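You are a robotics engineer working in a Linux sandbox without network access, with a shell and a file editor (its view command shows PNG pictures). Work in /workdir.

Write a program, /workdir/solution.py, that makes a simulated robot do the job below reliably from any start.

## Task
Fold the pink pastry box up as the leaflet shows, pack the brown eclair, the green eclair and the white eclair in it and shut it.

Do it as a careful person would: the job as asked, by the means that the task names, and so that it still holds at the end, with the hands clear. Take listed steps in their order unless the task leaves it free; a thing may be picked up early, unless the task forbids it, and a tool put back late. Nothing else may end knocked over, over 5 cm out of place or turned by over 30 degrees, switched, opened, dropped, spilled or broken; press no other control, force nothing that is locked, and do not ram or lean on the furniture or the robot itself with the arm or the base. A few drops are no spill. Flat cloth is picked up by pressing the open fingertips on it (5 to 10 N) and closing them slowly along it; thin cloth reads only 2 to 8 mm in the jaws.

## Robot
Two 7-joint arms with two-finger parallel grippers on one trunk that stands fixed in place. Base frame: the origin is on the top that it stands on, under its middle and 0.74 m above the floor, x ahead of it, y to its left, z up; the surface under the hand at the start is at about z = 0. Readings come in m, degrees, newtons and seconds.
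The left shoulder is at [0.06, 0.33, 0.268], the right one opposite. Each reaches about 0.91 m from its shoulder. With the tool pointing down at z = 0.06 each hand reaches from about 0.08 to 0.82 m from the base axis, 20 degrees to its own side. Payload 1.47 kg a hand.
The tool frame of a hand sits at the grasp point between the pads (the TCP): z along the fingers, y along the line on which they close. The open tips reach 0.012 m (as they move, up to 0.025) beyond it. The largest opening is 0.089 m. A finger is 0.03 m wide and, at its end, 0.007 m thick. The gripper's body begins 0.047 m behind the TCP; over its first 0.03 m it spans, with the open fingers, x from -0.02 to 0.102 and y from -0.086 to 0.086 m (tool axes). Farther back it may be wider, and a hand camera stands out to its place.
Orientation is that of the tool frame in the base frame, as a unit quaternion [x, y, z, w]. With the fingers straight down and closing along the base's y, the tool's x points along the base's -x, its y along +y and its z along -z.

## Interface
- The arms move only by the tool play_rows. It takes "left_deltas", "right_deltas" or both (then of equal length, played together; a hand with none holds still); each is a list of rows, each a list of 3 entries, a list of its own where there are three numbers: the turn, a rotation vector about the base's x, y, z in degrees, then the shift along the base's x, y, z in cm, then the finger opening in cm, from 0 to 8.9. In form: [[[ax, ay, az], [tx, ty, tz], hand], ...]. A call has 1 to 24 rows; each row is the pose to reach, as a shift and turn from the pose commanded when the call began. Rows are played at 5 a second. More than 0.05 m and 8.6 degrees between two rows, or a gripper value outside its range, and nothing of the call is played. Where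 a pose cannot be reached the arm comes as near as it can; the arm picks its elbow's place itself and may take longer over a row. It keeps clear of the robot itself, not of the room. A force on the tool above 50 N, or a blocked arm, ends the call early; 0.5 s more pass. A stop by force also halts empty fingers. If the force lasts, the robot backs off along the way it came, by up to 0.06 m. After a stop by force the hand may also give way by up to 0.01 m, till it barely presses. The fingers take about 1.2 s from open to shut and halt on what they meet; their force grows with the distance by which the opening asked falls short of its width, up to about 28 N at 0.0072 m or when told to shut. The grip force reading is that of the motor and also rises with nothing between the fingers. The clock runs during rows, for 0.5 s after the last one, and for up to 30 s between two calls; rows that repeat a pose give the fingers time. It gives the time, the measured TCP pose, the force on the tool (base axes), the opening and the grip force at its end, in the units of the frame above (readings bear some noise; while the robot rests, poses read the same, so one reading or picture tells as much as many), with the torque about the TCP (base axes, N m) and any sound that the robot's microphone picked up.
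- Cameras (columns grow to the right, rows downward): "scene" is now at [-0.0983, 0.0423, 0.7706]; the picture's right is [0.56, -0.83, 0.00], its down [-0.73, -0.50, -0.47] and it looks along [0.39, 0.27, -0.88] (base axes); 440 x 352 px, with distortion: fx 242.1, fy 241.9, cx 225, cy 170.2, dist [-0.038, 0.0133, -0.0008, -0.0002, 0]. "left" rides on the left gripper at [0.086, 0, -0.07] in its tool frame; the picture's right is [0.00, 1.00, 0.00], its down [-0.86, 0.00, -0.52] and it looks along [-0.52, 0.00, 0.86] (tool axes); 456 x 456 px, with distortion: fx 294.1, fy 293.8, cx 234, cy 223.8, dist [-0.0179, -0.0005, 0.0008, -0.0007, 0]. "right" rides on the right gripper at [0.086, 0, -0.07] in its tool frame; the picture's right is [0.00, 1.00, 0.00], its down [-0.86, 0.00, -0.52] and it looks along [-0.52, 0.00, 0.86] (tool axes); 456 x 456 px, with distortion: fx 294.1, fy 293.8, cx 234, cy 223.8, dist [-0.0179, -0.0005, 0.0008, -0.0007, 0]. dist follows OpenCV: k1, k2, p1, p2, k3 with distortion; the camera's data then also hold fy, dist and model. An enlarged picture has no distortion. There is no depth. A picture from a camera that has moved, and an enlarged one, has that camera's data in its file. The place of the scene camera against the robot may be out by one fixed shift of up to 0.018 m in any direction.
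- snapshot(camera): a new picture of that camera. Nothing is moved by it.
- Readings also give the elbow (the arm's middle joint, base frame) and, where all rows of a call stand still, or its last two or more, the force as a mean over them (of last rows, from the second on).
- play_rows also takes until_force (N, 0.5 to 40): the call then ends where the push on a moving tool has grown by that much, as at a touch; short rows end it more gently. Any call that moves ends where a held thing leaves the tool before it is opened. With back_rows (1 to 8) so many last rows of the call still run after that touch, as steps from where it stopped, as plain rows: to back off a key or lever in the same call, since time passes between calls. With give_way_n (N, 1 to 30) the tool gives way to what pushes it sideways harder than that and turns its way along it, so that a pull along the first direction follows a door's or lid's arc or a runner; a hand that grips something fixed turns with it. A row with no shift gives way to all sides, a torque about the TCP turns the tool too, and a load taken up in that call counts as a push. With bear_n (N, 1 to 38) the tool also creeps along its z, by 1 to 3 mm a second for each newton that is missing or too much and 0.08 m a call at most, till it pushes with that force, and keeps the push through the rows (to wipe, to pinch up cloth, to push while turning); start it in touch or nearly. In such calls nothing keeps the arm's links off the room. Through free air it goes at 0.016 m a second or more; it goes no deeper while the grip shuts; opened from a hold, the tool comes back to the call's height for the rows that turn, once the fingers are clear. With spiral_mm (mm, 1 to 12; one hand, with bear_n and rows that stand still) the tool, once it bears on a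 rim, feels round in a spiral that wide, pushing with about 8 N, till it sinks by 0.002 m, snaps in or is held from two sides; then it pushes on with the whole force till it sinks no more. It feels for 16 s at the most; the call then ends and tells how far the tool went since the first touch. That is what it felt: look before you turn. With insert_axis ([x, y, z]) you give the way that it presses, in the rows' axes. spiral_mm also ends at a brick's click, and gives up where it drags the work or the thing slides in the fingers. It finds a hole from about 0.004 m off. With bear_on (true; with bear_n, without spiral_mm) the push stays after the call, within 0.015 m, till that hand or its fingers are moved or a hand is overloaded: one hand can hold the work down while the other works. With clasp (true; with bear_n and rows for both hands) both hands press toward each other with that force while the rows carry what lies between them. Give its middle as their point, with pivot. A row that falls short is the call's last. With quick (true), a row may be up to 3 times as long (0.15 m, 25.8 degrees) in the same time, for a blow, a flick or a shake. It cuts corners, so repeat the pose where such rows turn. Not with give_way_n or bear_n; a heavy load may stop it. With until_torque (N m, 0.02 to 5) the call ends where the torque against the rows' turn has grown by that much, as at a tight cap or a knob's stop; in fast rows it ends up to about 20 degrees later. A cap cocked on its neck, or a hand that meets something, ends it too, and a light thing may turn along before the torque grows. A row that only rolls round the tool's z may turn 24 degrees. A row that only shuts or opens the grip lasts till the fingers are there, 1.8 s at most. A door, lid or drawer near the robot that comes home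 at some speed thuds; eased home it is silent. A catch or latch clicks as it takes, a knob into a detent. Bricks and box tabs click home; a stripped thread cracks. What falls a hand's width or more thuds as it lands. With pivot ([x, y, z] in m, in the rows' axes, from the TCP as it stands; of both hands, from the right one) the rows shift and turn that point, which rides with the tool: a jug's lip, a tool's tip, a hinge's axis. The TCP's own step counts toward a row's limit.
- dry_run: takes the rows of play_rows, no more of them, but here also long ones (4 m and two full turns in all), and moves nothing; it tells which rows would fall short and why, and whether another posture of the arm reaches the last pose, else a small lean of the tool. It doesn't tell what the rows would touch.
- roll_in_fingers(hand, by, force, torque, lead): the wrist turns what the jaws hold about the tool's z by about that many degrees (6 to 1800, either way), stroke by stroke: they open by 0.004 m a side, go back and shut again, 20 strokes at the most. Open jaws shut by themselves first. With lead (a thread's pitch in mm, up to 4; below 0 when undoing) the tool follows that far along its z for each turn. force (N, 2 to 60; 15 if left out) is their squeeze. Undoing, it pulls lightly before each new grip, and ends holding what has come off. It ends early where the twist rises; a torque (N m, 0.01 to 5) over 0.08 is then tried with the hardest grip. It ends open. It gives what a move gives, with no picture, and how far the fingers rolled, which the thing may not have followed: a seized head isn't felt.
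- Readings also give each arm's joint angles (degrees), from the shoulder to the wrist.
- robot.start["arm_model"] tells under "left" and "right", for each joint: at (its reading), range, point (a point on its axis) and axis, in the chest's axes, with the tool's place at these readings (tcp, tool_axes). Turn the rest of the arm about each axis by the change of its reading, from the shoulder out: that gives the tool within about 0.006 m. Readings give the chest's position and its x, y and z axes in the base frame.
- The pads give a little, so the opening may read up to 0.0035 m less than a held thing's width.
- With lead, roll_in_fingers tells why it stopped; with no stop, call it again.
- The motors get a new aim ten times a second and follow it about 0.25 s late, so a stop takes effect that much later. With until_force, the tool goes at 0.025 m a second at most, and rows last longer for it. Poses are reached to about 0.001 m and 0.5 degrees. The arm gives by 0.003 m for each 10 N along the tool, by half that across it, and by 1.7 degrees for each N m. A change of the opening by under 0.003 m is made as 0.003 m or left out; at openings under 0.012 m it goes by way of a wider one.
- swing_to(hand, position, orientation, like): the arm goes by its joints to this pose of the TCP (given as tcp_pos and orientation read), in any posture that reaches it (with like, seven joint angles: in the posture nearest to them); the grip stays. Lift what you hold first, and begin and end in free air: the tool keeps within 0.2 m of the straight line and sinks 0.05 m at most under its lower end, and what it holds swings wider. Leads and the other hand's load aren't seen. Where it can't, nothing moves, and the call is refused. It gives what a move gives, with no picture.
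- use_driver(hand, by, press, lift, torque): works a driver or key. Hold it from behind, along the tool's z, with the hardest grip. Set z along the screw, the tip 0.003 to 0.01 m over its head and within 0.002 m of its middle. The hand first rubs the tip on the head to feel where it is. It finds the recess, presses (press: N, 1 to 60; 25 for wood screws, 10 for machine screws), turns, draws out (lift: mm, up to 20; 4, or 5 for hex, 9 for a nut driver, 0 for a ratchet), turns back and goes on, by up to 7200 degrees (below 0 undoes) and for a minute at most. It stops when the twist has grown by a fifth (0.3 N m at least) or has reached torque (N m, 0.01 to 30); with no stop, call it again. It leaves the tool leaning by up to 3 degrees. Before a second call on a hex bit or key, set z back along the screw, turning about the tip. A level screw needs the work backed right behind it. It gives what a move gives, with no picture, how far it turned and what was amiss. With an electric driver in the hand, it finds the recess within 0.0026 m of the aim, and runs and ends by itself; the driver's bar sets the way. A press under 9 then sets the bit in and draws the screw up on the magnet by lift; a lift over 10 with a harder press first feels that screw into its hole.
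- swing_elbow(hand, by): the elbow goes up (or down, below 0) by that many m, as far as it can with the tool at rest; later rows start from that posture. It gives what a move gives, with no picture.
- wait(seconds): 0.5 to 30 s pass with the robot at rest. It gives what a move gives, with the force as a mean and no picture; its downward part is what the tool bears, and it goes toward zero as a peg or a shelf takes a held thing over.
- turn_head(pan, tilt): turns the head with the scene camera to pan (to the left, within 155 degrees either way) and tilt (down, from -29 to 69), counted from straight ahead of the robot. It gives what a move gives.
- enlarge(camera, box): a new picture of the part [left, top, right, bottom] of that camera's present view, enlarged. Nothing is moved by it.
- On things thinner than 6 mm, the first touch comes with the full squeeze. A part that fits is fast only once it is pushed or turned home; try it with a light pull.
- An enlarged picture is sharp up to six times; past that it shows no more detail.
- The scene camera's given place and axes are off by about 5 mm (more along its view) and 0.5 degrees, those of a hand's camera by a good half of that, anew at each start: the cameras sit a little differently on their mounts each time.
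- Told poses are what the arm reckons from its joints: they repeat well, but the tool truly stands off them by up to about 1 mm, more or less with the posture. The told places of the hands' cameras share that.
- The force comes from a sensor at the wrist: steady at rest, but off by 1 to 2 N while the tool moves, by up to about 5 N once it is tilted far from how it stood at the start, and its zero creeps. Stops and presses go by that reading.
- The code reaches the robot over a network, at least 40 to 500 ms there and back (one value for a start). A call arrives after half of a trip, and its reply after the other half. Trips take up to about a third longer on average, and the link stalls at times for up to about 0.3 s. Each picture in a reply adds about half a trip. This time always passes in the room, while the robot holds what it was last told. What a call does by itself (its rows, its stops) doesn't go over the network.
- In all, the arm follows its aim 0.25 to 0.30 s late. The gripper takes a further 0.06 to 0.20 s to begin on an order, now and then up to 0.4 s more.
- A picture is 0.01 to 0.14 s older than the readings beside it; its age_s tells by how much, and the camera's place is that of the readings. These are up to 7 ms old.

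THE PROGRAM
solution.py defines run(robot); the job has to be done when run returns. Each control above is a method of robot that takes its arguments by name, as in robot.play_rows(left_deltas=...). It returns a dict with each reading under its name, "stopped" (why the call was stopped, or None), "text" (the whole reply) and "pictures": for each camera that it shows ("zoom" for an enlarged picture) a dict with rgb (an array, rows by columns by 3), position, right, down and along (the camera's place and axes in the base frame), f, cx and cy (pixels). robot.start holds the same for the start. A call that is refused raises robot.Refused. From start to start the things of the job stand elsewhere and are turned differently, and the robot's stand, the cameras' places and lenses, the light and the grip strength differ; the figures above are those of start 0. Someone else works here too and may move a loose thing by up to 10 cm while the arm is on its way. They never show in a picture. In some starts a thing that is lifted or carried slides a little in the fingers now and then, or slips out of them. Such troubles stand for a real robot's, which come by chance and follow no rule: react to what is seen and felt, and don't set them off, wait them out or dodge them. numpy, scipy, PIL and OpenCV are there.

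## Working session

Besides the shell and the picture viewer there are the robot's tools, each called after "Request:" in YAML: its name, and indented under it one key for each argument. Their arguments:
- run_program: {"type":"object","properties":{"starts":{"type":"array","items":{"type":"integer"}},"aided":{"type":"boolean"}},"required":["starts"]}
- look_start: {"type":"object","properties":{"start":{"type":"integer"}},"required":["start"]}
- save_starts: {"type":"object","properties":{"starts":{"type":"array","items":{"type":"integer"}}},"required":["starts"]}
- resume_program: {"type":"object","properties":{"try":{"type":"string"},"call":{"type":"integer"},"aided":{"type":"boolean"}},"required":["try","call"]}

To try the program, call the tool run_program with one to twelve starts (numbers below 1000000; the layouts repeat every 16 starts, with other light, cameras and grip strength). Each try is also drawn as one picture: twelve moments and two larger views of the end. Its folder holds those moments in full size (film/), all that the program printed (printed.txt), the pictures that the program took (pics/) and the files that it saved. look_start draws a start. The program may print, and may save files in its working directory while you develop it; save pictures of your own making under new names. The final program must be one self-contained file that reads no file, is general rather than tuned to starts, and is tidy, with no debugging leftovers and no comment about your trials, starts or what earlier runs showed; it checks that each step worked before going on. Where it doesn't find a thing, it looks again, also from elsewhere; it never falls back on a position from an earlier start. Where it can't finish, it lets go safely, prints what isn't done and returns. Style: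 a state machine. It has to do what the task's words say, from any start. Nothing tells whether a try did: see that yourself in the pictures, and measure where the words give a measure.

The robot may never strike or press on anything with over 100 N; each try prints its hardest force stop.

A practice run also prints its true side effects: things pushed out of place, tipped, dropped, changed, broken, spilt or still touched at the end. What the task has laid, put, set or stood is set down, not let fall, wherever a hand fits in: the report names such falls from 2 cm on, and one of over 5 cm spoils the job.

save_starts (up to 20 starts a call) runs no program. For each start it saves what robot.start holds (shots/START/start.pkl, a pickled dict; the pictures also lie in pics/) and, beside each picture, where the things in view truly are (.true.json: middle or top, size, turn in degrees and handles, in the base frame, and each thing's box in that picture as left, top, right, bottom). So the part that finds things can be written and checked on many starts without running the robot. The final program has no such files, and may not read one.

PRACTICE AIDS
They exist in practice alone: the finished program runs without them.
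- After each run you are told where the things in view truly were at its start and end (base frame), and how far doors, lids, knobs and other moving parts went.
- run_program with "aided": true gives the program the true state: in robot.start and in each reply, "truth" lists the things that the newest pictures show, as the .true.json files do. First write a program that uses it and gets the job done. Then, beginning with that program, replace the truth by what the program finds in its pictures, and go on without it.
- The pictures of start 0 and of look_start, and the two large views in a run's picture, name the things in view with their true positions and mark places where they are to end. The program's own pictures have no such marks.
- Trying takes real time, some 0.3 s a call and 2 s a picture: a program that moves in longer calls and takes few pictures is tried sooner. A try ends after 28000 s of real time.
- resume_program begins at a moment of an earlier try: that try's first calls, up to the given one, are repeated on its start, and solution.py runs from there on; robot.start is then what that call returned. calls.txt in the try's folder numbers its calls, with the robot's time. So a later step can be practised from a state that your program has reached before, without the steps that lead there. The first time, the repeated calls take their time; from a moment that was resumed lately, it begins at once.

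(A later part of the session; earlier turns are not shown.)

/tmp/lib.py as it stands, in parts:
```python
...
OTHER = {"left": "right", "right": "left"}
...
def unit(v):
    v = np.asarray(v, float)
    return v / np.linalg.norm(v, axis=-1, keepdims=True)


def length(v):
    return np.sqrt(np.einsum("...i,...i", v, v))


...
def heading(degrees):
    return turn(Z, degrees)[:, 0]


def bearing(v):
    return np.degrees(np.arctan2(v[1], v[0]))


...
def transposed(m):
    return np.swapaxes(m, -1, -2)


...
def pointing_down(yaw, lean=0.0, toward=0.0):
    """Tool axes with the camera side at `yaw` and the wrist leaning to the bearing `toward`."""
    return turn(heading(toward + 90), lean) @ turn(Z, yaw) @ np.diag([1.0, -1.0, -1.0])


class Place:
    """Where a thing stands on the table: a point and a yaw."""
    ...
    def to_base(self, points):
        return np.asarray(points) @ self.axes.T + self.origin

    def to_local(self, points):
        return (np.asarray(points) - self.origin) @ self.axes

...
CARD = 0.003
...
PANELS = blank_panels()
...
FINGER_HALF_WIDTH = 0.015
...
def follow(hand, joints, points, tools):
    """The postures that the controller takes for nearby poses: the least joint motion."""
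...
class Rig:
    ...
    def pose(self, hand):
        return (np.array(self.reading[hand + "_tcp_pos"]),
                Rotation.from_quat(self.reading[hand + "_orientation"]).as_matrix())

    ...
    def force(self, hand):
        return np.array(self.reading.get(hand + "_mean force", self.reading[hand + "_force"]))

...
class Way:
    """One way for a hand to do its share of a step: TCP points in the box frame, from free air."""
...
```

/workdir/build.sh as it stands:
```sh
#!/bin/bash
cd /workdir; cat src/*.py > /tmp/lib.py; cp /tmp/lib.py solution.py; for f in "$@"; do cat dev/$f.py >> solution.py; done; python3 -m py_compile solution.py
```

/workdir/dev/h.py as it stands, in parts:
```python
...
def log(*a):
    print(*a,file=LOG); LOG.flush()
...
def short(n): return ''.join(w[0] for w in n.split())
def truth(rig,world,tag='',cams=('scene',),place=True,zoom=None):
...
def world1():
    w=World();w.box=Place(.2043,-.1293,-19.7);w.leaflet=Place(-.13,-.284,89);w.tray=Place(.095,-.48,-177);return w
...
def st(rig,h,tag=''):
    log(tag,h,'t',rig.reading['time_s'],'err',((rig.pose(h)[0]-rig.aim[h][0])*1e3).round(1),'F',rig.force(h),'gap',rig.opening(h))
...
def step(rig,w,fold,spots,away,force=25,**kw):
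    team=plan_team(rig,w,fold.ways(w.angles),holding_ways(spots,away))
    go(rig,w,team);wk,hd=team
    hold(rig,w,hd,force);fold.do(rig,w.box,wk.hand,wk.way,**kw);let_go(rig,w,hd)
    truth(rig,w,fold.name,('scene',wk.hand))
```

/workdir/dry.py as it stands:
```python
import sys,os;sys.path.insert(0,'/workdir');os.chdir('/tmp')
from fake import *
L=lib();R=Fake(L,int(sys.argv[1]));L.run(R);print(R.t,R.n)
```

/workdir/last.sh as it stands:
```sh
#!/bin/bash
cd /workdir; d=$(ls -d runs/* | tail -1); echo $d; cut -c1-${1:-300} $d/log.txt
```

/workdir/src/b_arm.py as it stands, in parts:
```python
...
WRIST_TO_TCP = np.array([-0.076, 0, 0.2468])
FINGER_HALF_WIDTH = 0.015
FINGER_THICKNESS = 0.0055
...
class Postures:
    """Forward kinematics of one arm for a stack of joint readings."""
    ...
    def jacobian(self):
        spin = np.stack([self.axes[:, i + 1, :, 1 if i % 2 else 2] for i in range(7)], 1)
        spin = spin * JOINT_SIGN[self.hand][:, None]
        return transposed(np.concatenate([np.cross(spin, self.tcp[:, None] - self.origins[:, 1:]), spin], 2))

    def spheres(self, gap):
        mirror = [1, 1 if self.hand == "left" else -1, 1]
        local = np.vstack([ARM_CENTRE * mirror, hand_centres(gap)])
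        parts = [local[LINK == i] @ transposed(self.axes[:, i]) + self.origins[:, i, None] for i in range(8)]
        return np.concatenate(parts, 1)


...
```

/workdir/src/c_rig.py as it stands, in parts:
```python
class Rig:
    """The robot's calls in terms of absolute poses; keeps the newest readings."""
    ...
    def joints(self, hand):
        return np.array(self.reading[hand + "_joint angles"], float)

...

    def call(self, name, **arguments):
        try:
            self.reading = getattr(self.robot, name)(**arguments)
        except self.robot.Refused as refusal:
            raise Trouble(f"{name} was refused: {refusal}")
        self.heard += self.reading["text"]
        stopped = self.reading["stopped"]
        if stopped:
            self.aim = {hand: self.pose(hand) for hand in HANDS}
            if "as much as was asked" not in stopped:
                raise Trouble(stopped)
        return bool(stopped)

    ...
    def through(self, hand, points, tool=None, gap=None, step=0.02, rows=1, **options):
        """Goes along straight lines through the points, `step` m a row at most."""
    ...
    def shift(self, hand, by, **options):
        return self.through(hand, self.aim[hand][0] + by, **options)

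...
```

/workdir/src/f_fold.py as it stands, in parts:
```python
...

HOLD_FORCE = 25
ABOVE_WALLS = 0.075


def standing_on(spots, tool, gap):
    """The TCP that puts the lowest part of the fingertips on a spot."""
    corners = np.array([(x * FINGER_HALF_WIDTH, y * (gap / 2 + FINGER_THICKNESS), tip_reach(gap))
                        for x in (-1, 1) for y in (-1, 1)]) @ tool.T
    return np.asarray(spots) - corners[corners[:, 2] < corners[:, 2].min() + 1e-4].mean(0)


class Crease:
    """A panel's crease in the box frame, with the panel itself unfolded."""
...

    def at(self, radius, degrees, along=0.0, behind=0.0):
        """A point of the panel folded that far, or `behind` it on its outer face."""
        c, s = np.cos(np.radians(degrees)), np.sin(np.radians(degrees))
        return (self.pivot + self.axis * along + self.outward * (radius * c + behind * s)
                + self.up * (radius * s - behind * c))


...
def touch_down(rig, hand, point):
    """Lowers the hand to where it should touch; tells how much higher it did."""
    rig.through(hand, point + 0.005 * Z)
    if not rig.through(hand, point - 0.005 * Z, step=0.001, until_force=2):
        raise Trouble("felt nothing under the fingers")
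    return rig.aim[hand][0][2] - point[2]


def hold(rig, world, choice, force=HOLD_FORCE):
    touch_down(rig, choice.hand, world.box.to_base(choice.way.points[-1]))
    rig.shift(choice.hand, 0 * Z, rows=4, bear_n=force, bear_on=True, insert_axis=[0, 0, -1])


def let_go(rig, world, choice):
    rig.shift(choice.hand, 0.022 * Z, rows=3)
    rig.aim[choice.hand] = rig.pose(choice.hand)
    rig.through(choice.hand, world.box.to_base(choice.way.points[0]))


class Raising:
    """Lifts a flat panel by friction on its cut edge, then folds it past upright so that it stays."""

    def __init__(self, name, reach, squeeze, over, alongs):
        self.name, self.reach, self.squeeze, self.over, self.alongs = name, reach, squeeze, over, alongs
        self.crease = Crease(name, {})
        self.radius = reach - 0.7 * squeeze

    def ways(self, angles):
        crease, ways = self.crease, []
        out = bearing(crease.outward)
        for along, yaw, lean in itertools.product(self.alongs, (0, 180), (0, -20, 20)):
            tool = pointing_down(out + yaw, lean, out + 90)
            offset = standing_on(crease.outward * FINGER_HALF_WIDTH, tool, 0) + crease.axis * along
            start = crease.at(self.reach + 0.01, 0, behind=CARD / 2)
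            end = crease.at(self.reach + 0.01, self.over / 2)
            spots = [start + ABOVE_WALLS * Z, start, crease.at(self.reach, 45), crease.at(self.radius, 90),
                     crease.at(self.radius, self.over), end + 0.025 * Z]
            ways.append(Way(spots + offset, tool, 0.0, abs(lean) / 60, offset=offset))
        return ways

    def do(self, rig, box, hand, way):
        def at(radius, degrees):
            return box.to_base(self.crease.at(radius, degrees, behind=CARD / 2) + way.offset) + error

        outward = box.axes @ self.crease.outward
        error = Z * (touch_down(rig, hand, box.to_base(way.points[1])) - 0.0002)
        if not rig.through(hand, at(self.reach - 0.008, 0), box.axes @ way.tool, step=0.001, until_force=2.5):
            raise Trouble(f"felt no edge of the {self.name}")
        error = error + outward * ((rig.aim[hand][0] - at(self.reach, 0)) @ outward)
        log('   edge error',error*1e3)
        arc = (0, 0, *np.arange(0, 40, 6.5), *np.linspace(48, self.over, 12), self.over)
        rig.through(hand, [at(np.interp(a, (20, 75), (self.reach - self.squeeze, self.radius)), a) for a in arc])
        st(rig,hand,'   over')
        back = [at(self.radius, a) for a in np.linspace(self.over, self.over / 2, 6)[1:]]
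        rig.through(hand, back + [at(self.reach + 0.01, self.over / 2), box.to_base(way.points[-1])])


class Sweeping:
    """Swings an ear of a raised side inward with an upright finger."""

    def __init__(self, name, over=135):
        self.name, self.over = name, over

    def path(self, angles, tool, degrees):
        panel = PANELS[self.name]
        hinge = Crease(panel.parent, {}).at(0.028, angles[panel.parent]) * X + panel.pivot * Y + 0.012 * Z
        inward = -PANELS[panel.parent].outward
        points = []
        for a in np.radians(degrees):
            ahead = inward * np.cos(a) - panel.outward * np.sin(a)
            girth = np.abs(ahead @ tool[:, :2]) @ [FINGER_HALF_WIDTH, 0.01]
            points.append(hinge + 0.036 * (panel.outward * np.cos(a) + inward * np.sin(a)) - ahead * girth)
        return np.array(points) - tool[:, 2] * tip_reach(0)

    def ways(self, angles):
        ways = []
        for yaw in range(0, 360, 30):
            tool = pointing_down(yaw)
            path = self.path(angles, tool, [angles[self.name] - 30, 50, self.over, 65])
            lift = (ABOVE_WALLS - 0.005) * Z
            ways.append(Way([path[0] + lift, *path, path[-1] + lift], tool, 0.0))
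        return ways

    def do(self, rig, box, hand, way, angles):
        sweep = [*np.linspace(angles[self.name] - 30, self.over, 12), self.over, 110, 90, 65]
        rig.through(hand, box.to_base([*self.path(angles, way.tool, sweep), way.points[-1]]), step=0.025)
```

```bash
cd /workdir && python3 - <<'E'
s=open('src/b_arm.py').read()
s=s.replace("FINGER_HALF_WIDTH =","JOINT_STIFFNESS = np.array([1500, 1500, 600, 600, 600, 600, 600])\nFINGER_HALF_WIDTH =")
s=s.replace('''    def spheres(self, gap):
        mirror''','''    def give(self):
        """How far the tool gives under a force, in m for each N."""
        jac, along = self.jacobian()[:, :3], self.tool[:, :, 2:]
        return jac / JOINT_STIFFNESS @ transposed(jac) + 1.4e-4 * np.eye(3) + 1e-4 * along @ transposed(along)

    def spheres(self, gap):
        mirror''')
open('src/b_arm.py','w').write(s)
s=open('src/c_rig.py').read()
s=s.replace('''    def call(self''','''    def give(self, hand):
        return Postures(hand, self.joints(hand)).give()[0]

    def call(self''')
open('src/c_rig.py','w').write(s)
s=open('src/f_fold.py').read()
s=s.replace('''def hold(rig, world, choice, force=HOLD_FORCE):
''','''def hold(rig, world, choice, force):
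    """Presses on the card with a force given in the box frame, and keeps pressing."""
''')
s=s.replace('''    rig.shift(choice.hand, 0 * Z, rows=4, bear_n=force, bear_on=True, insert_axis=[0, 0, -1])''','''    push = world.box.axes @ force
    way = unit(rig.give(choice.hand) @ push)
    rig.shift(choice.hand, 0 * Z, rows=4, bear_n=float(push @ way), bear_on=True, insert_axis=way.tolist())''')
s=s.replace("HOLD_FORCE = 25\n","")
a=s.index("        arc = (0, 0,");b=s.index("        st(rig,hand,'   over')")
s=s[:a]+'''        give = rig.give(hand)
        arc = (0, 0, *np.arange(0, 40, 6.5), *np.linspace(48, self.over, 12), self.over)
        path = []
        for n, a in enumerate(arc):
            inward, onward = at(0, a) - at(1, a), at(1, a + 90) - at(0, a + 90)
            push = inward * self.squeeze + onward * (-2 if n < 2 else CREASE_TORQUE / self.reach)
            path.append(at(self.reach, a) + give @ push + inward * np.interp(a, (45, 90), (0, 0.002)))
        rig.through(hand, path)
'''+s[b:]
s=s.replace("self.radius = reach - 0.7 * squeeze","self.radius = reach - 0.005")
s=s.replace("ABOVE_WALLS = 0.075\n","ABOVE_WALLS = 0.075\nCREASE_TORQUE = 0.12\n")
open('src/f_fold.py','w').write(s)
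s=open('dev/h.py').read()
s=s.replace("hold(rig,w,hd,force);","hold(rig,w,hd,-force*(Z+.15*heading(away)));st(rig,hd.hand,'   held');")
s+='''
def resume(robot,box,**angles):
    rig=Rig(robot);w=world1();w.box=box
    for n in PANELS: w.angles[n]=angles.get(short(n),0)
    truth(rig,w,'resume',('scene','left','right'));return rig,w
'''
open('dev/h.py','w').write(s)
E
cat > dev/t3.py <<'E'
def run(robot):
    rig,w=resume(robot,Place(.273,-.02,0),rs=69)
    step(rig,w,Raising('left side',.051,12,141,(-.045,0,.045)),[(.03,-.04),(.03,.05)],0,28)
    if w.angles['left side']<1 and 'truth' in robot.start: return
    for n in ('left front ear','right front ear','left back ear','right back ear'):
        front='front' in n
        step(rig,w,Sweeping(n,145),[(0,.2 if front else -.15)],90 if front else -90,10,angles=dict(w.angles))
E
./build.sh h t3 && python3 dry.py 1; grep -n snapshot runs/019_start1/calls.txt | head -4
```

```text
100.0091084764708 69
18:18 38.6 s snapshot
19:19 39.0 s snapshot
34:34 61.3 s snapshot
50:50 95.3 s snapshot
```

Request:
resume_program:
  try: "019_start1"
  call: 33
  aided: true

```text
start 1: the program ran to its end; ended at 179 s after 65 calls; force stops 0; side effects: none; picture: runs/022_start1/film.png
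truly, at the start (base frame, m): pink pastry box middle [0.204, -0.129, 0.002], turned -20.0 degrees; eclair middle [0.161, -0.476, 0.017], turned -180.0 degrees; pink pastry box inside top [0.205, -0.128, 0.003], turned -20.0 degrees; eclair middle [0.095, -0.48, 0.017], turned -177.0 degrees; eclair middle [0.029, -0.484, 0.017], turned -174.0 degrees; pink pastry box right back ear middle [0.332, -0.075, 0.002], turned to 0.0 degrees (shut 90.0, open 0.0); pink pastry box right lid wing middle [0.354, 0.016, 0.002], turned to 0.0 degrees (shut 90.0, open 0.0); pink pastry box right side middle [0.301, -0.164, 0.002], turned to -0.0 degrees (shut 90.0, open 0.0); pink pastry box lid middle [0.267, 0.044, 0.002], turned to 0.0 degrees (shut 90.0, open 0.0); pink pastry box back wall middle [0.236, -0.04, 0.002], turned to -0.0 degrees (shut 90.0, open 0.0); pink pastry box lid flap middle [0.296, 0.124, 0.002], turned to 0.0 degrees (shut 90.0, open 0.0); pink pastry box right front ear middle [0.268, -0.253, 0.002], turned to -0.0 degrees (shut 90.0, open 0.0); eclair tray middle [0.095, -0.48, 0.005], turned -177.0 degrees; pink pastry box left lid wing middle [0.182, 0.078, 0.002], turned to 0.0 degrees (shut 90.0, open 0.0); pink pastry box front wall middle [0.172, -0.219, 0.002], turned to -0.0 degrees (shut 90.0, open 0.0); pink pastry box left back ear middle [0.14, -0.006, 0.002], turned to 0.0 degrees (shut 90.0, open 0.0)
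truly, at the end (base frame, m): pink pastry box middle [0.258, -0.015, 0.002], turned 0.0 degrees; pink pastry box inside top [0.258, -0.013, 0.003], turned 0.0 degrees; eclair middle [0.029, -0.484, 0.017], turned -174.0 degrees; pink pastry box right back ear middle [0.32, 0.055, 0.037], turned to 80.8 degrees (shut 90.0, open 0.0); pink pastry box inner wall middle [0.258, -0.167, 0.002], turned to 0.2 degrees (shut 90.0, open 0.0); pink pastry box wall top middle [0.258, -0.139, 0.002], turned to -0.2 degrees (shut 90.0, open 0.0); pink pastry box front wall middle [0.258, -0.11, 0.002], turned to 0.0 degrees (shut 90.0, open 0.0); pink pastry box right front ear middle [0.32, -0.085, 0.037], turned to 81.0 degrees (shut 90.0, open 0.0); pink pastry box back wall middle [0.258, 0.08, 0.002], turned to -0.1 degrees (shut 90.0, open 0.0); pink pastry box right side middle [0.346, -0.015, 0.025], turned to 64.5 degrees (shut 90.0, open 0.0); pink pastry box right lid wing middle [0.349, 0.172, 0.002], turned to 0.0 degrees (shut 90.0, open 0.0); pink pastry box lid middle [0.258, 0.169, 0.002], turned to 0.1 degrees (shut 90.0, open 0.0); pink pastry box left front ear middle [0.156, -0.11, 0.003], turned to 0.0 degrees (shut 90.0, open 0.0); pink pastry box left back ear middle [0.156, 0.079, 0.003], turned to 0.4 degrees (shut 90.0, open 0.0); pink pastry box left side middle [0.156, -0.015, 0.003], turned to 2.6 degrees (shut 90.0, open 0.0); pink pastry box left lid wing middle [0.167, 0.172, 0.002], turned to 0.1 degrees (shut 90.0, open 0.0)
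truly, parts that move: pink pastry box right back ear turns from 90 (shut) to 0 (open) degrees: 0 at the start, -1.1 to 80.8 on the way, 80.8 at the end; pink pastry box right lid wing turns from 90 (shut) to 0 (open) degrees: 0 at the start, 0 to 0 on the way, 0 at the end; pink pastry box right side turns from 90 (shut) to 0 (open) degrees: -0 at the start, -0 to 134.8 on the way, 64.5 at the end; pink pastry box lid turns from 90 (shut) to 0 (open) degrees: 0 at the start, 0 to 0.1 on the way, 0.1 at the end; pink pastry box back wall turns from 90 (shut) to 0 (open) degrees: -0 at the start, -0.1 to 0.2 on the way, -0.1 at the end; pink pastry box lid flap turns from 90 (shut) to 0 (open) degrees: 0 at the start, 0 to 0 on the way, 0 at the end; pink pastry box right front ear turns from 90 (shut) to 0 (open) degrees: -0 at the start, -1.1 to 81.1 on the way, 81 at the end; pink pastry box left lid wing turns from 90 (shut) to 0 (open) degrees: 0 at the start, 0 to 0.1 on the way, 0.1 at the end
```

```bash
cd /workdir && ./last.sh 200 | grep -v plan; tail -3 $(ls -d runs/* | tail -1)/calls.txt
```

```text
runs/022_start1
resume t 61.1 box [ 0.2731 -0.0198] -0.4 13 tilt 0 {'rs': 69.0, 'rfe': -1.1, 'rbe': -1.1} FL [ 0.  -0.1 -0.4] FR [-0.1  0.3  0. ]
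   right [  1.  42.  97. 143. 128. -57. -44.] z [ 0.  0. -1.] x [ 1. -0.  0.] 1.44 1.4
   left [ 29.   8.  12. 128.  13.  60. -12.] z [-0.34  0.   -0.94] x [ 0.66 -0.71 -0.24] 0.4 1.4
   held left t 78.0 err [-0.8  1.  -1.7] F [ 4.99 -1.62 14.22] gap 0.0
   edge error [-0.4608  0.0029 -0.0586]
   over right t 90.3 err [-0.   0.1 -0.1] F [-0.3  0.2  0.2] gap 0.0
left side t 95.7 box [ 0.2664 -0.0156] 0.7 15 tilt 0 {'ls': 2.5, 'rs': 68.8, 'rfe': -1.1, 'rbe': -1.1} FL [1.3 0.  0.6] FR [ 0.1  0.2 -0.1]
   right [-11.  46. 108. 151. 128. -60. -44.] z [ 0.  0. -1.] x [1. 0. 0.] 0.15 1.1
   left [ 11.  -4.  -3. 145.  22.  69. -20.] z [-0.5  -0.29 -0.82] x [ 0.86 -0.32 -0.41] 0.49 1.1
   held left t 105.8 err [-0.2 -0.4 -1. ] F [2.14 2.19 6.22] gap 0.0
left front ear t 113.7 box [ 0.2662 -0.0159] 0.7 14 tilt 0 {'ls': 2.5, 'rs': 68.8, 'rbe': -1.1} FL [1.4 0.1 1. ] FR [ 0.   0.  -0.3]
   right [-15.  41.  70. 113. 135. -60. -44.] z [ 0.  0. -1.] x [ 0.5  -0.87  0.  ] 0.29 1.0
   left [ 10.  -4.  -2. 145.  22.  69. -20.] z [-0.5  -0.29 -0.82] x [ 0.86 -0.32 -0.41] 0.36 1.0
   held left t 124.0 err [ 0.  -0.2 -1.2] F [1.76 0.84 7.13] gap 0.0
right front ear t 132.1 box [ 0.2605 -0.015 ] -0.6 14 tilt 0 {'ls': 2.5, 'rs': 59.7, 'rfe': 81.1, 'rbe': -1.1} FL [1.5 0.  1.1] FR [ 0.1  0.1 -0.1]
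   left [ -4.  38. 101. 144. 133. -55. -20.] z [ 0.  0. -1.] x [0.87 0.5  0.  ] 0.86 1.2
   right [-44.  43.  84. 131. 151. -55. -44.] z [-0.3   0.17 -0.94] x [ 0.22 -0.94 -0.24] 0.39 1.2
   held right t 148.4 err [-0.1 -0.2 -0.9] F [ 0.54 -0.46  8.31] gap 0.0
left back ear t 156.6 box [ 0.2604 -0.0151] -0.6 14 tilt 0 {'ls': 2.5, 'rs': 59.7, 'rfe': 81.0, 'rbe': -1.0} FL [-0.3 -0.4 -0.4] FR [ 0.1  0.2 -0.1]
   left [-55. -30.  91. 136.  40.  52. -52.] z [ 0.  0. -1.] x [ 0.5  -0.87  0.  ] 0.66 1.2
   right [-40.  41. 101. 145. 130. -57. -36.] z [ 0.  0. -1.] x [ 0.71 -0.71  0.  ] 0.13 1.2
   held right t 170.2 err [ 0.   0.  -0.2] F [ 0.84 -1.65  9.4 ] gap 0.0
right back ear t 178.0 box [ 0.2581 -0.0149] 0.1 14 tilt 0 {'ls': 2.6, 'rs': 64.5, 'rfe': 81.0, 'rbe': 80.8} FL [-0.2 -0.5 -0.6] FR [0.  0.  0.1]
96 178.0 s play_rows
97 178.2 s snapshot
98 178.5 s snapshot
```

```bash
cd /workdir && python3 - <<'E'
s=open('src/f_fold.py').read()
s=s.replace('''    rig.shift(choice.hand, 0 * Z, rows=4, bear_n=float(push @ way), bear_on=True, insert_axis=way.tolist())''','''    rig.shift(choice.hand, 0 * Z, rows=8, bear_n=float(push @ way), bear_on=True, insert_axis=way.tolist())
    return rig.give(choice.hand) @ push''')
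s=s.replace("""def let_go(rig, world, choice):
    rig.shift(choice.hand, 0.022 * Z, rows=3)
""","""def let_go(rig, world, choice, strain):
    eased = rig.aim[choice.hand][0] - strain
    rig.through(choice.hand, [eased, eased + 0.015 * Z], rows=2)
""")
open('src/f_fold.py','w').write(s)
s=open('dev/h.py').read()
s=s.replace("    hold(rig,w,hd,-force","    strain=hold(rig,w,hd,-force").replace("let_go(rig,w,hd)","st(rig,hd.hand,'   held');let_go(rig,w,hd,strain)")
open('dev/h.py','w').write(s)
E
cat > dev/t5.py <<'E'
def run(robot):
    rig,w=resume(robot,Place(.273,-.02,0),rs=69)
    th=rig.through
    def slow(h,p,*a,**k):
        if np.ndim(p)==2 and len(p)>20:
            for q in p[:9]:
                th(h,q);log((w.box.to_local(q)*1e3).round(1),(w.box.to_local(rig.pose(h)[0])*1e3).round(1),rig.force(h),rig.force(OTHER[h]),rig.reading[h+'_wrist_torque'])
            p=p[9:]
        return th(h,p,*a,**k)
    rig.through=slow
    step(rig,w,Raising('left side',.051,12,141,(-.045,0,.045)),[(.03,-.04),(.03,.05)],0,28)
E
./build.sh h t5 && python3 dry.py 1
```

```text
39.05848252044724 32
```

Request:
resume_program:
  try: "019_start1"
  call: 33
  aided: true

```text
start 1: the program ran to its end; ended at 104 s after 29 calls; force stops 0; side effects: none; picture: runs/023_start1/film.png
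truly, at the start (base frame, m): pink pastry box middle [0.204, -0.129, 0.002], turned -20.0 degrees; eclair middle [0.161, -0.476, 0.017], turned -180.0 degrees; pink pastry box inside top [0.205, -0.128, 0.003], turned -20.0 degrees; eclair middle [0.095, -0.48, 0.017], turned -177.0 degrees; eclair middle [0.029, -0.484, 0.017], turned -174.0 degrees; pink pastry box right back ear middle [0.332, -0.075, 0.002], turned to 0.0 degrees (shut 90.0, open 0.0); pink pastry box right lid wing middle [0.354, 0.016, 0.002], turned to 0.0 degrees (shut 90.0, open 0.0); pink pastry box right side middle [0.301, -0.164, 0.002], turned to -0.0 degrees (shut 90.0, open 0.0); pink pastry box lid middle [0.267, 0.044, 0.002], turned to 0.0 degrees (shut 90.0, open 0.0); pink pastry box back wall middle [0.236, -0.04, 0.002], turned to -0.0 degrees (shut 90.0, open 0.0); pink pastry box lid flap middle [0.296, 0.124, 0.002], turned to 0.0 degrees (shut 90.0, open 0.0); pink pastry box right front ear middle [0.268, -0.253, 0.002], turned to -0.0 degrees (shut 90.0, open 0.0); eclair tray middle [0.095, -0.48, 0.005], turned -177.0 degrees; pink pastry box left lid wing middle [0.182, 0.078, 0.002], turned to 0.0 degrees (shut 90.0, open 0.0); pink pastry box front wall middle [0.172, -0.219, 0.002], turned to -0.0 degrees (shut 90.0, open 0.0); pink pastry box left back ear middle [0.14, -0.006, 0.002], turned to 0.0 degrees (shut 90.0, open 0.0)
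truly, at the end (base frame, m): pink pastry box middle [0.273, -0.019, 0.002], turned 1.0 degrees; eclair middle [0.029, -0.484, 0.017], turned -174.0 degrees; pink pastry box right back ear middle [0.358, 0.076, 0.025], turned to -1.1 degrees (shut 90.0, open 0.0); pink pastry box right side middle [0.358, -0.018, 0.025], turned to 68.9 degrees (shut 90.0, open 0.0); pink pastry box left side middle [0.17, -0.02, 0.002], turned to 0.7 degrees (shut 90.0, open 0.0); pink pastry box left front ear middle [0.172, -0.115, 0.002], turned to 0.0 degrees (shut 90.0, open 0.0); pink pastry box back wall middle [0.272, 0.075, 0.002], turned to 0.0 degrees (shut 90.0, open 0.0); pink pastry box front wall middle [0.274, -0.114, 0.002], turned to 0.0 degrees (shut 90.0, open 0.0); pink pastry box right lid wing middle [0.362, 0.169, 0.002], turned to 0.0 degrees (shut 90.0, open 0.0); pink pastry box wall top middle [0.274, -0.143, 0.002], turned to -0.0 degrees (shut 90.0, open 0.0); pink pastry box lid middle [0.27, 0.165, 0.002], turned to -0.0 degrees (shut 90.0, open 0.0); pink pastry box left back ear middle [0.17, 0.074, 0.002], turned to 0.1 degrees (shut 90.0, open 0.0); pink pastry box inner wall middle [0.274, -0.171, 0.002], turned to -0.0 degrees (shut 90.0, open 0.0); pink pastry box left lid wing middle [0.179, 0.167, 0.002], turned to 0.0 degrees (shut 90.0, open 0.0); pink pastry box lid flap middle [0.269, 0.25, 0.002], turned to -0.0 degrees (shut 90.0, open 0.0); leaflet middle [-0.13, -0.284, 0.133], turned 89.0 degrees
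truly, parts that move: pink pastry box right back ear turns from 90 (shut) to 0 (open) degrees: 0 at the start, -1.1 to 0 on the way, -1.1 at the end; pink pastry box right lid wing turns from 90 (shut) to 0 (open) degrees: 0 at the start, 0 to 0 on the way, 0 at the end; pink pastry box right side turns from 90 (shut) to 0 (open) degrees: -0 at the start, -0 to 69 on the way, 68.9 at the end; pink pastry box lid turns from 90 (shut) to 0 (open) degrees: 0 at the start, 0 to 0 on the way, -0 at the end; pink pastry box back wall turns from 90 (shut) to 0 (open) degrees: -0 at the start, -0 to 0.2 on the way, 0 at the end; pink pastry box lid flap turns from 90 (shut) to 0 (open) degrees: 0 at the start, 0 to 0 on the way, -0 at the end; pink pastry box right front ear turns from 90 (shut) to 0 (open) degrees: -0 at the start, -1.1 to -0 on the way, -1.1 at the end; pink pastry box left lid wing turns from 90 (shut) to 0 (open) degrees: 0 at the start, 0 to 0 on the way, 0 at the end
```

```bash
cd /workdir && ./last.sh 200 | grep -v plan; tail -3 $(ls -d runs/* | tail -1)/calls.txt
```

```text
runs/023_start1
resume t 61.1 box [ 0.2731 -0.0198] -0.4 13 tilt 0 {'rs': 69.0, 'rfe': -1.1, 'rbe': -1.1} FL [ 0.  -0.1 -0.4] FR [-0.1  0.3  0. ]
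   right [  1.  42.  97. 143. 128. -57. -44.] z [ 0.  0. -1.] x [ 1. -0.  0.] 1.44 1.4
   left [ 29.   8.  12. 128.  13.  60. -12.] z [-0.34  0.   -0.94] x [ 0.66 -0.71 -0.24] 0.4 1.4
   held left t 79.0 err [-1.1  1.  -1.3] F [ 4.98 -1.59 19.31] gap 0.0
   edge error [-0.4608  0.0029  0.0414]
[-137.7  -45.4   23.8] [-142.4  -45.2   24.6] [-10.2   0.3   3.7] [ 5.9 -1.4 25.2] [-0.02, 0.13, -0.01]
[-137.7  -45.4   23.8] [-142.2  -45.3   24.6] [-9.86  0.02  3.83] [ 6.23 -1.38 25.14] [-0.04, 0.13, -0.01]
[-137.7  -44.8   25.3] [-141.9  -45.5   24.6] [-8.5 -0.7  1. ] [ 6.5 -1.  25. ] [0.0, 0.13, -0.01]
[-137.5  -45.    30.6] [-140.8  -46.4   29.7] [-8.  -0.3 -0.9] [ 6.6 -1.4 24.7] [-0.06, 0.19, 0.0]
[-136.6  -45.2   35.9] [-139.9  -46.6   34.6] [-7.5 -1.6 -1.7] [ 6.7 -1.2 24.7] [-0.06, 0.18, -0.02]
[-135.3  -45.3   41. ] [-138.4  -46.5   40.4] [-6.7 -0.5 -1.6] [ 6.8 -1.1 24.8] [-0.07, 0.16, 0.0]
[-133.3  -45.5   45.9] [-133.2  -45.5   45.6] [ 0.1  0.  -0.1] [ 7.  -1.3 24.7] [0.0, 0.01, 0.01]
[-130.8  -45.7   50.6] [-131.2  -45.8   51. ] [-0.1  0.1  0.1] [ 6.9 -1.3 24.8] [-0.03, -0.01, 0.0]
[-127.8  -45.9   55. ] [-128.   -46.8   54.9] [0.  0.3 0.1] [ 6.8 -1.1 24.8] [-0.03, -0.01, 0.01]
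   over right t 98.2 err [-0.  -0.4 -0.7] F [-0.1  0.   0.2] gap 0.0
   held left t 100.6 err [0.2 0.4 0. ] F [ 6.3 -1.1 25.1] gap 0.0
left side t 103.7 box [ 0.2725 -0.0189] 0.7 15 tilt 0 {'ls': 0.7, 'rs': 68.9, 'rfe': -1.1, 'rbe': -1.1} FL [1.2 0.  0.3] FR [-0.2  0.3  0. ]
60 103.7 s play_rows
61 103.9 s snapshot
62 104.3 s snapshot
```

```bash
cd /workdir && python3 - <<'E'
s=open('src/f_fold.py').read()
a=s.index("class Raising");b=s.index("class Sweeping")
s=s[:a]+'''class Raising:
    """Lifts a flat panel by friction on its cut edge, then folds it past upright so that it stays."""

    def __init__(self, name, over, alongs):
        self.name, self.over, self.alongs = name, over, alongs
        self.crease = Crease(name, {})
        self.reach = PANELS[name].depth
        self.radius = self.reach - 0.006

    def ways(self, angles):
        crease, ways = self.crease, []
        out = bearing(crease.outward)
        for along, yaw, lean in itertools.product(self.alongs, (0, 180), (0, -20, 20)):
            tool = pointing_down(out + yaw, lean, out + 90)
            offset = standing_on(crease.outward * FINGER_HALF_WIDTH, tool, 0) + crease.axis * along
            start = crease.at(self.reach + 0.01, 0)
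            end = crease.at(self.reach + 0.01, self.over / 2)
            spots = [start + ABOVE_WALLS * Z, start, crease.at(self.radius, 45), crease.at(self.radius, 90),
                     crease.at(self.radius, self.over), end + 0.025 * Z]
            ways.append(Way(spots + offset, tool, 0.0, abs(lean) / 60, offset=offset))
        return ways

    def feel_edge(self, rig, box, hand, way):
        """Touches the table and the edge; gives the map from card points to TCP points."""
        error = Z * (touch_down(rig, hand, box.to_base(way.points[1])) - 0.0002)
        edge, outward = box.to_base(self.crease.at(self.reach, 0) + way.offset) + error, box.axes @ self.crease.outward
        if rig.through(hand, edge - 0.006 * outward, box.axes @ way.tool, step=0.001, until_force=2.5):
            error = error + outward * ((rig.aim[hand][0] - edge) @ outward)
        log('   edge error',error*1e3)
        return lambda points: box.to_base(points + way.offset) + error

    def squeezed_arc(self, rig, box, hand, crease, reach):
        """The first 48 degrees of the edge's way, with the push that makes it follow."""
        give = box.axes.T @ rig.give(hand) @ box.axes
        return [crease.at(reach, a) + give @ (EDGE_PUSH * (crease.at(0, a) - crease.at(1, a)) - Z * (a == 0))
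                for a in (0, 0, 0, 5, 12, 21, 30, 39, 48)]

    def do(self, rig, box, hand, way):
        place = self.feel_edge(rig, box, hand, way)
        path = self.squeezed_arc(rig, box, hand, self.crease, self.reach)
        path += [self.crease.at(self.radius - 0.002 * (a < 70), a) for a in (*np.linspace(57, self.over, 12), self.over)]
        rig.through(hand, place(path))
        st(rig,hand,'   over')
        self.withdraw(rig, box, hand, way, place)

    def withdraw(self, rig, box, hand, way, place):
        path = [self.crease.at(self.radius, a) for a in np.linspace(self.over, self.over / 2, 6)[1:]]
        path.append(self.crease.at(self.reach + 0.01, self.over / 2))
        rig.through(hand, [*place(path), box.to_base(way.points[-1])])


class RaisingFront(Raising):
    """The front wall hangs behind two more creases: its edge is first bent off the table."""

    def __init__(self):
        super().__init__("front wall", 103, (0,))
        self.reach, self.radius = 0.108, 0.075

    def do(self, rig, box, hand, way):
        place = self.feel_edge(rig, box, hand, way)
        top = Crease("wall top", {})
        top.pivot = top.pivot - 0.0035 * Y
        path = self.squeezed_arc(rig, box, hand, top, 0.0525)
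        path += [top.at(0.045, 56), top.at(0.045, 56), top.at(0.07, 45), top.at(0.062, 2), top.at(0.062, 2)]
        rig.through(hand, place(path))
        peek(rig,'bent')
        arc = [(0.1, 1), (0.096, 6), (0.093, 13), (0.091, 21), (0.089, 30), (0.087, 40), (0.084, 50), (0.08, 62)]
        arc += [(self.radius, a) for a in (75, 86, 96, self.over, self.over)]
        rig.through(hand, place([self.crease.at(*spot) for spot in arc]))
        peek(rig,'over')
        self.withdraw(rig, box, hand, way, place)


'''+s[b:]
s=s.replace('''    def at(self, radius, degrees, along=0.0, behind=0.0):
        """A point of the panel folded that far, or `behind` it on its outer face."""''','''    def at(self, radius, degrees, behind=CARD / 2):
        """A point on the outer face of the panel folded that far."""''')
s=s.replace('''        return (self.pivot + self.axis * along + self.outward * (radius * c + behind * s)
                + self.up * (radius * s - behind * c))''','''        return self.pivot + self.outward * (radius * c + behind * s) + self.up * (radius * s - behind * c)''')
s=s.replace('''    way = unit(rig.give(choice.hand) @ push)
    rig.shift(choice.hand, 0 * Z, rows=8, bear_n=float(push @ way), bear_on=True, insert_axis=way.tolist())
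    return rig.give(choice.hand) @ push''','''    strain = rig.give(choice.hand) @ push
    rig.shift(choice.hand, 0 * Z, rows=int(length(push) / 2.5), bear_n=float(push @ unit(strain)), bear_on=True,
              insert_axis=unit(strain).tolist())
    return strain''')
open('src/f_fold.py','w').write(s)
s=open('dev/h.py').read()
s=s.replace("    rig=Rig(robot);w=world1();w.box=box\n","    rig=Rig(robot);w=world1();w.box=box;rig.w=w\n")
s+='''
def peek(rig,tag):
    import copy
    truth(rig,copy.deepcopy(rig.w),'   '+tag,('left','right'))
'''
open('dev/h.py','w').write(s)
E
cat > dev/t3.py <<'E'
def run(robot):
    rig,w=resume(robot,Place(.273,-.02,0),rs=69)
    step(rig,w,Raising('left side',141,(-.045,0,.045)),[(.02,-.04),(.02,.05)],0,34)
    if w.angles['left side']<50 and 'truth' in robot.start: return
    for n in ('left front ear','right front ear','left back ear','right back ear'):
        front='front' in n
        step(rig,w,Sweeping(n,135),[(0,.2 if front else -.15)],90 if front else -90,10,angles=dict(w.angles))
    step(rig,w,RaisingFront(),[(-.03,.02),(.03,.02)],90,34)
E
./build.sh h t3 && python3 dry.py 1
```

```text
Traceback (most recent call last):
  File "/workdir/dry.py", line 3, in <module>
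    L=lib();R=Fake(L,int(sys.argv[1]));L.run(R);print(R.t,R.n)
                                       ~~~~~^^^
  File "/workdir/solution.py", line 848, in run
    step(rig,w,Raising('left side',141,(-.045,0,.045)),[(.02,-.04),(.02,.05)],0,34)
    ~~~~^^^^^^^^^^^^^^^^^^^^^^^^^^^^^^^^^^^^^^^^^^^^^^^^^^^^^^^^^^^^^^^^^^^^^^^^^^^
  File "/workdir/solution.py", line 835, in step
    strain=hold(rig,w,hd,-force*(Z+.15*heading(away)));st(rig,hd.hand,'   held');fold.do(rig,w.box,wk.hand,wk.way,**kw);st(rig,hd.hand,'   held');let_go(rig,w,hd,strain)
                                                                                 ~~~~~~~^^^^^^^^^^^^^^^^^^^^^^^^^^^^^^^
  File "/workdir/solution.py", line 693, in do
    path = self.squeezed_arc(rig, box, hand, self.crease, self.reach)
  File "/workdir/solution.py", line 688, in squeezed_arc
    return [crease.at(reach, a) + give @ (EDGE_PUSH * (crease.at(0, a) - crease.at(1, a)) - Z * (a == 0))
                                          ^^^^^^^^^
NameError: name 'EDGE_PUSH' is not defined
```

Request:
resume_program:
  try: "019_start1"
  call: 33
  aided: true

```text
start 1: the program crashed; ended at 87 s after 14 calls; force stops 0; side effects: sus box is still touched; sus box left side is still touched; picture: runs/024_start1/film.png
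truly, at the start (base frame, m): pink pastry box middle [0.204, -0.129, 0.002], turned -20.0 degrees; eclair middle [0.161, -0.476, 0.017], turned -180.0 degrees; pink pastry box inside top [0.205, -0.128, 0.003], turned -20.0 degrees; eclair middle [0.095, -0.48, 0.017], turned -177.0 degrees; eclair middle [0.029, -0.484, 0.017], turned -174.0 degrees; pink pastry box right back ear middle [0.332, -0.075, 0.002], turned to 0.0 degrees (shut 90.0, open 0.0); pink pastry box right lid wing middle [0.354, 0.016, 0.002], turned to 0.0 degrees (shut 90.0, open 0.0); pink pastry box right side middle [0.301, -0.164, 0.002], turned to -0.0 degrees (shut 90.0, open 0.0); pink pastry box lid middle [0.267, 0.044, 0.002], turned to 0.0 degrees (shut 90.0, open 0.0); pink pastry box back wall middle [0.236, -0.04, 0.002], turned to -0.0 degrees (shut 90.0, open 0.0); pink pastry box lid flap middle [0.296, 0.124, 0.002], turned to 0.0 degrees (shut 90.0, open 0.0); pink pastry box right front ear middle [0.268, -0.253, 0.002], turned to -0.0 degrees (shut 90.0, open 0.0); eclair tray middle [0.095, -0.48, 0.005], turned -177.0 degrees; pink pastry box left lid wing middle [0.182, 0.078, 0.002], turned to 0.0 degrees (shut 90.0, open 0.0); pink pastry box front wall middle [0.172, -0.219, 0.002], turned to -0.0 degrees (shut 90.0, open 0.0); pink pastry box left back ear middle [0.14, -0.006, 0.002], turned to 0.0 degrees (shut 90.0, open 0.0)
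truly, at the end (base frame, m): pink pastry box middle [0.273, -0.02, 0.001], turned 0.0 degrees; eclair middle [0.029, -0.484, 0.017], turned -174.0 degrees; pink pastry box back wall middle [0.273, 0.075, 0.001], turned to 0.2 degrees (shut 90.0, open 0.0); pink pastry box left side middle [0.171, -0.019, 0.002], turned to 0.1 degrees (shut 90.0, open 0.0); pink pastry box left front ear middle [0.17, -0.114, 0.002], turned to 0.0 degrees (shut 90.0, open 0.0); pink pastry box right back ear middle [0.359, 0.074, 0.025], turned to -1.1 degrees (shut 90.0, open 0.0); pink pastry box right side middle [0.358, -0.021, 0.025], turned to 69.0 degrees (shut 90.0, open 0.0); pink pastry box left back ear middle [0.171, 0.075, 0.002], turned to 0.1 degrees (shut 90.0, open 0.0); pink pastry box lid middle [0.274, 0.164, 0.002], turned to -0.0 degrees (shut 90.0, open 0.0); pink pastry box front wall middle [0.272, -0.115, 0.002], turned to 0.0 degrees (shut 90.0, open 0.0); pink pastry box right lid wing middle [0.365, 0.167, 0.002], turned to 0.0 degrees (shut 90.0, open 0.0); pink pastry box left lid wing middle [0.183, 0.168, 0.002], turned to 0.0 degrees (shut 90.0, open 0.0); pink pastry box lid flap middle [0.274, 0.249, 0.002], turned to -0.0 degrees (shut 90.0, open 0.0); leaflet middle [-0.13, -0.284, 0.133], turned 89.0 degrees; eclair tray middle [0.095, -0.48, 0.005], turned -177.0 degrees
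truly, parts that move: pink pastry box right back ear turns from 90 (shut) to 0 (open) degrees: 0 at the start, -1.1 to 0 on the way, -1.1 at the end; pink pastry box right lid wing turns from 90 (shut) to 0 (open) degrees: 0 at the start, 0 to 0 on the way, 0 at the end; pink pastry box right side turns from 90 (shut) to 0 (open) degrees: -0 at the start, -0 to 69 on the way, 69 at the end; pink pastry box lid turns from 90 (shut) to 0 (open) degrees: 0 at the start, 0 to 0 on the way, -0 at the end; pink pastry box back wall turns from 90 (shut) to 0 (open) degrees: -0 at the start, -0 to 0.2 on the way, 0.2 at the end; pink pastry box lid flap turns from 90 (shut) to 0 (open) degrees: 0 at the start, 0 to 0 on the way, -0 at the end; pink pastry box right front ear turns from 90 (shut) to 0 (open) degrees: -0 at the start, -1.1 to -0 on the way, -1.1 at the end; pink pastry box left lid wing turns from 90 (shut) to 0 (open) degrees: 0 at the start, 0 to 0 on the way, 0 at the end
Traceback (most recent call last):
  File "solution.py", line 848, in run
    step(rig,w,Raising('left side',141,(-.045,0,.045)),[(.02,-.04),(.02,.05)],0,34)
    ~~~~^^^^^^^^^^^^^^^^^^^^^^^^^^^^^^^^^^^^^^^^^^^^^^^^^^^^^^^^^^^^^^^^^^^^^^^^^^^
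  File "solution.py", line 835, in step
    strain=hold(rig,w,hd,-force*(Z+.15*heading(away)));st(rig,hd.hand,'   held');fold.do(rig,w.box,wk.hand,wk.way,**kw);st(rig,hd.hand,'   held');let_go(rig,w,hd,strain)
                                                                                 ~~~~~~~^^^^^^^^^^^^^^^^^^^^^^^^^^^^^^^
  File "solution.py", line 693, in do
    path = self.squeezed_arc(rig, box, hand, self.crease, self.reach)
  File "solution.py", line 688, in squeezed_arc
    return [crease.at(reach, a) + give @ (EDGE_PUSH * (crease.at(0, a) - crease.at(1, a)) - Z * (a == 0))
                                          ^^^^^^^^^
NameError: name 'EDGE_PUSH' is not defined
```

```bash
cd /workdir && ./last.sh 230 | grep -v -e plan -e '] z \['; tail -3 $(ls -d runs/* | tail -1)/calls.txt
```

```text
runs/024_start1
resume t 61.1 box [ 0.2731 -0.0198] -0.4 13 tilt 0 {'rs': 69.0, 'rfe': -1.1, 'rbe': -1.1} FL [ 0.  -0.1 -0.4] FR [-0.1  0.3  0. ]
   held left t 80.1 err [-1.2  0.9 -1.5] F [ 6.96 -1.53 25.39] gap 0.0
   edge error [-0.5601  0.0036  0.0414]
45 81.7 s play_rows
46 84.0 s play_rows
47 87.2 s play_rows
```

```bash
cd /workdir && sed -i 's/^CREASE_TORQUE = 0.12/EDGE_PUSH = 19/' src/f_fold.py && ./build.sh h t3 && python3 dry.py 1
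```

```text
140.4099474185885 91
```

Request:
resume_program:
  try: "019_start1"
  call: 33
  aided: true

```text
start 1: the program ran to its end; ended at 216 s after 85 calls; force stops 0; side effects: none; picture: runs/025_start1/film.png
truly, at the start (base frame, m): pink pastry box middle [0.204, -0.129, 0.002], turned -20.0 degrees; eclair middle [0.161, -0.476, 0.017], turned -180.0 degrees; pink pastry box inside top [0.205, -0.128, 0.003], turned -20.0 degrees; eclair middle [0.095, -0.48, 0.017], turned -177.0 degrees; eclair middle [0.029, -0.484, 0.017], turned -174.0 degrees; pink pastry box right back ear middle [0.332, -0.075, 0.002], turned to 0.0 degrees (shut 90.0, open 0.0); pink pastry box right lid wing middle [0.354, 0.016, 0.002], turned to 0.0 degrees (shut 90.0, open 0.0); pink pastry box right side middle [0.301, -0.164, 0.002], turned to -0.0 degrees (shut 90.0, open 0.0); pink pastry box lid middle [0.267, 0.044, 0.002], turned to 0.0 degrees (shut 90.0, open 0.0); pink pastry box back wall middle [0.236, -0.04, 0.002], turned to -0.0 degrees (shut 90.0, open 0.0); pink pastry box lid flap middle [0.296, 0.124, 0.002], turned to 0.0 degrees (shut 90.0, open 0.0); pink pastry box right front ear middle [0.268, -0.253, 0.002], turned to -0.0 degrees (shut 90.0, open 0.0); eclair tray middle [0.095, -0.48, 0.005], turned -177.0 degrees; pink pastry box left lid wing middle [0.182, 0.078, 0.002], turned to 0.0 degrees (shut 90.0, open 0.0); pink pastry box front wall middle [0.172, -0.219, 0.002], turned to -0.0 degrees (shut 90.0, open 0.0); pink pastry box left back ear middle [0.14, -0.006, 0.002], turned to 0.0 degrees (shut 90.0, open 0.0)
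truly, at the end (base frame, m): pink pastry box middle [0.271, -0.018, 0.002], turned 1.0 degrees; pink pastry box inside top [0.27, -0.016, 0.003], turned 1.0 degrees; eclair middle [0.029, -0.484, 0.017], turned -174.0 degrees; pink pastry box right back ear middle [0.331, 0.056, 0.037], turned to 77.2 degrees (shut 90.0, open 0.0); pink pastry box inner wall middle [0.273, -0.142, 0.059], turned to 32.2 degrees (shut 90.0, open 0.0); pink pastry box right side middle [0.358, -0.016, 0.025], turned to 64.6 degrees (shut 90.0, open 0.0); pink pastry box wall top middle [0.273, -0.131, 0.033], turned to 5.7 degrees (shut 90.0, open 0.0); pink pastry box right front ear middle [0.334, -0.09, 0.037], turned to 75.0 degrees (shut 90.0, open 0.0); pink pastry box back wall middle [0.269, 0.077, 0.002], turned to 0.0 degrees (shut 90.0, open 0.0); pink pastry box left back ear middle [0.207, 0.056, 0.036], turned to 72.0 degrees (shut 90.0, open 0.0); pink pastry box front wall middle [0.272, -0.108, 0.016], turned to 34.4 degrees (shut 90.0, open 0.0); pink pastry box left front ear middle [0.211, -0.092, 0.036], turned to 76.0 degrees (shut 90.0, open 0.0); pink pastry box left side middle [0.184, -0.019, 0.025], turned to 66.6 degrees (shut 90.0, open 0.0); pink pastry box right lid wing middle [0.358, 0.171, 0.002], turned to 0.0 degrees (shut 90.0, open 0.0); pink pastry box lid middle [0.267, 0.167, 0.002], turned to -0.0 degrees (shut 90.0, open 0.0); pink pastry box left lid wing middle [0.176, 0.168, 0.002], turned to 0.0 degrees (shut 90.0, open 0.0)
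truly, parts that move: pink pastry box right back ear turns from 90 (shut) to 0 (open) degrees: 0 at the start, -1.1 to 77.2 on the way, 77.2 at the end; pink pastry box right lid wing turns from 90 (shut) to 0 (open) degrees: 0 at the start, 0 to 0 on the way, 0 at the end; pink pastry box right side turns from 90 (shut) to 0 (open) degrees: -0 at the start, -0 to 69 on the way, 64.6 at the end; pink pastry box lid turns from 90 (shut) to 0 (open) degrees: 0 at the start, -0.2 to 0 on the way, -0 at the end; pink pastry box back wall turns from 90 (shut) to 0 (open) degrees: -0 at the start, -0 to 0.2 on the way, 0 at the end; pink pastry box lid flap turns from 90 (shut) to 0 (open) degrees: 0 at the start, 0 to 0 on the way, 0 at the end; pink pastry box right front ear turns from 90 (shut) to 0 (open) degrees: -0 at the start, -1.1 to 85.4 on the way, 75 at the end; pink pastry box left lid wing turns from 90 (shut) to 0 (open) degrees: 0 at the start, 0 to 0.1 on the way, 0 at the end
```

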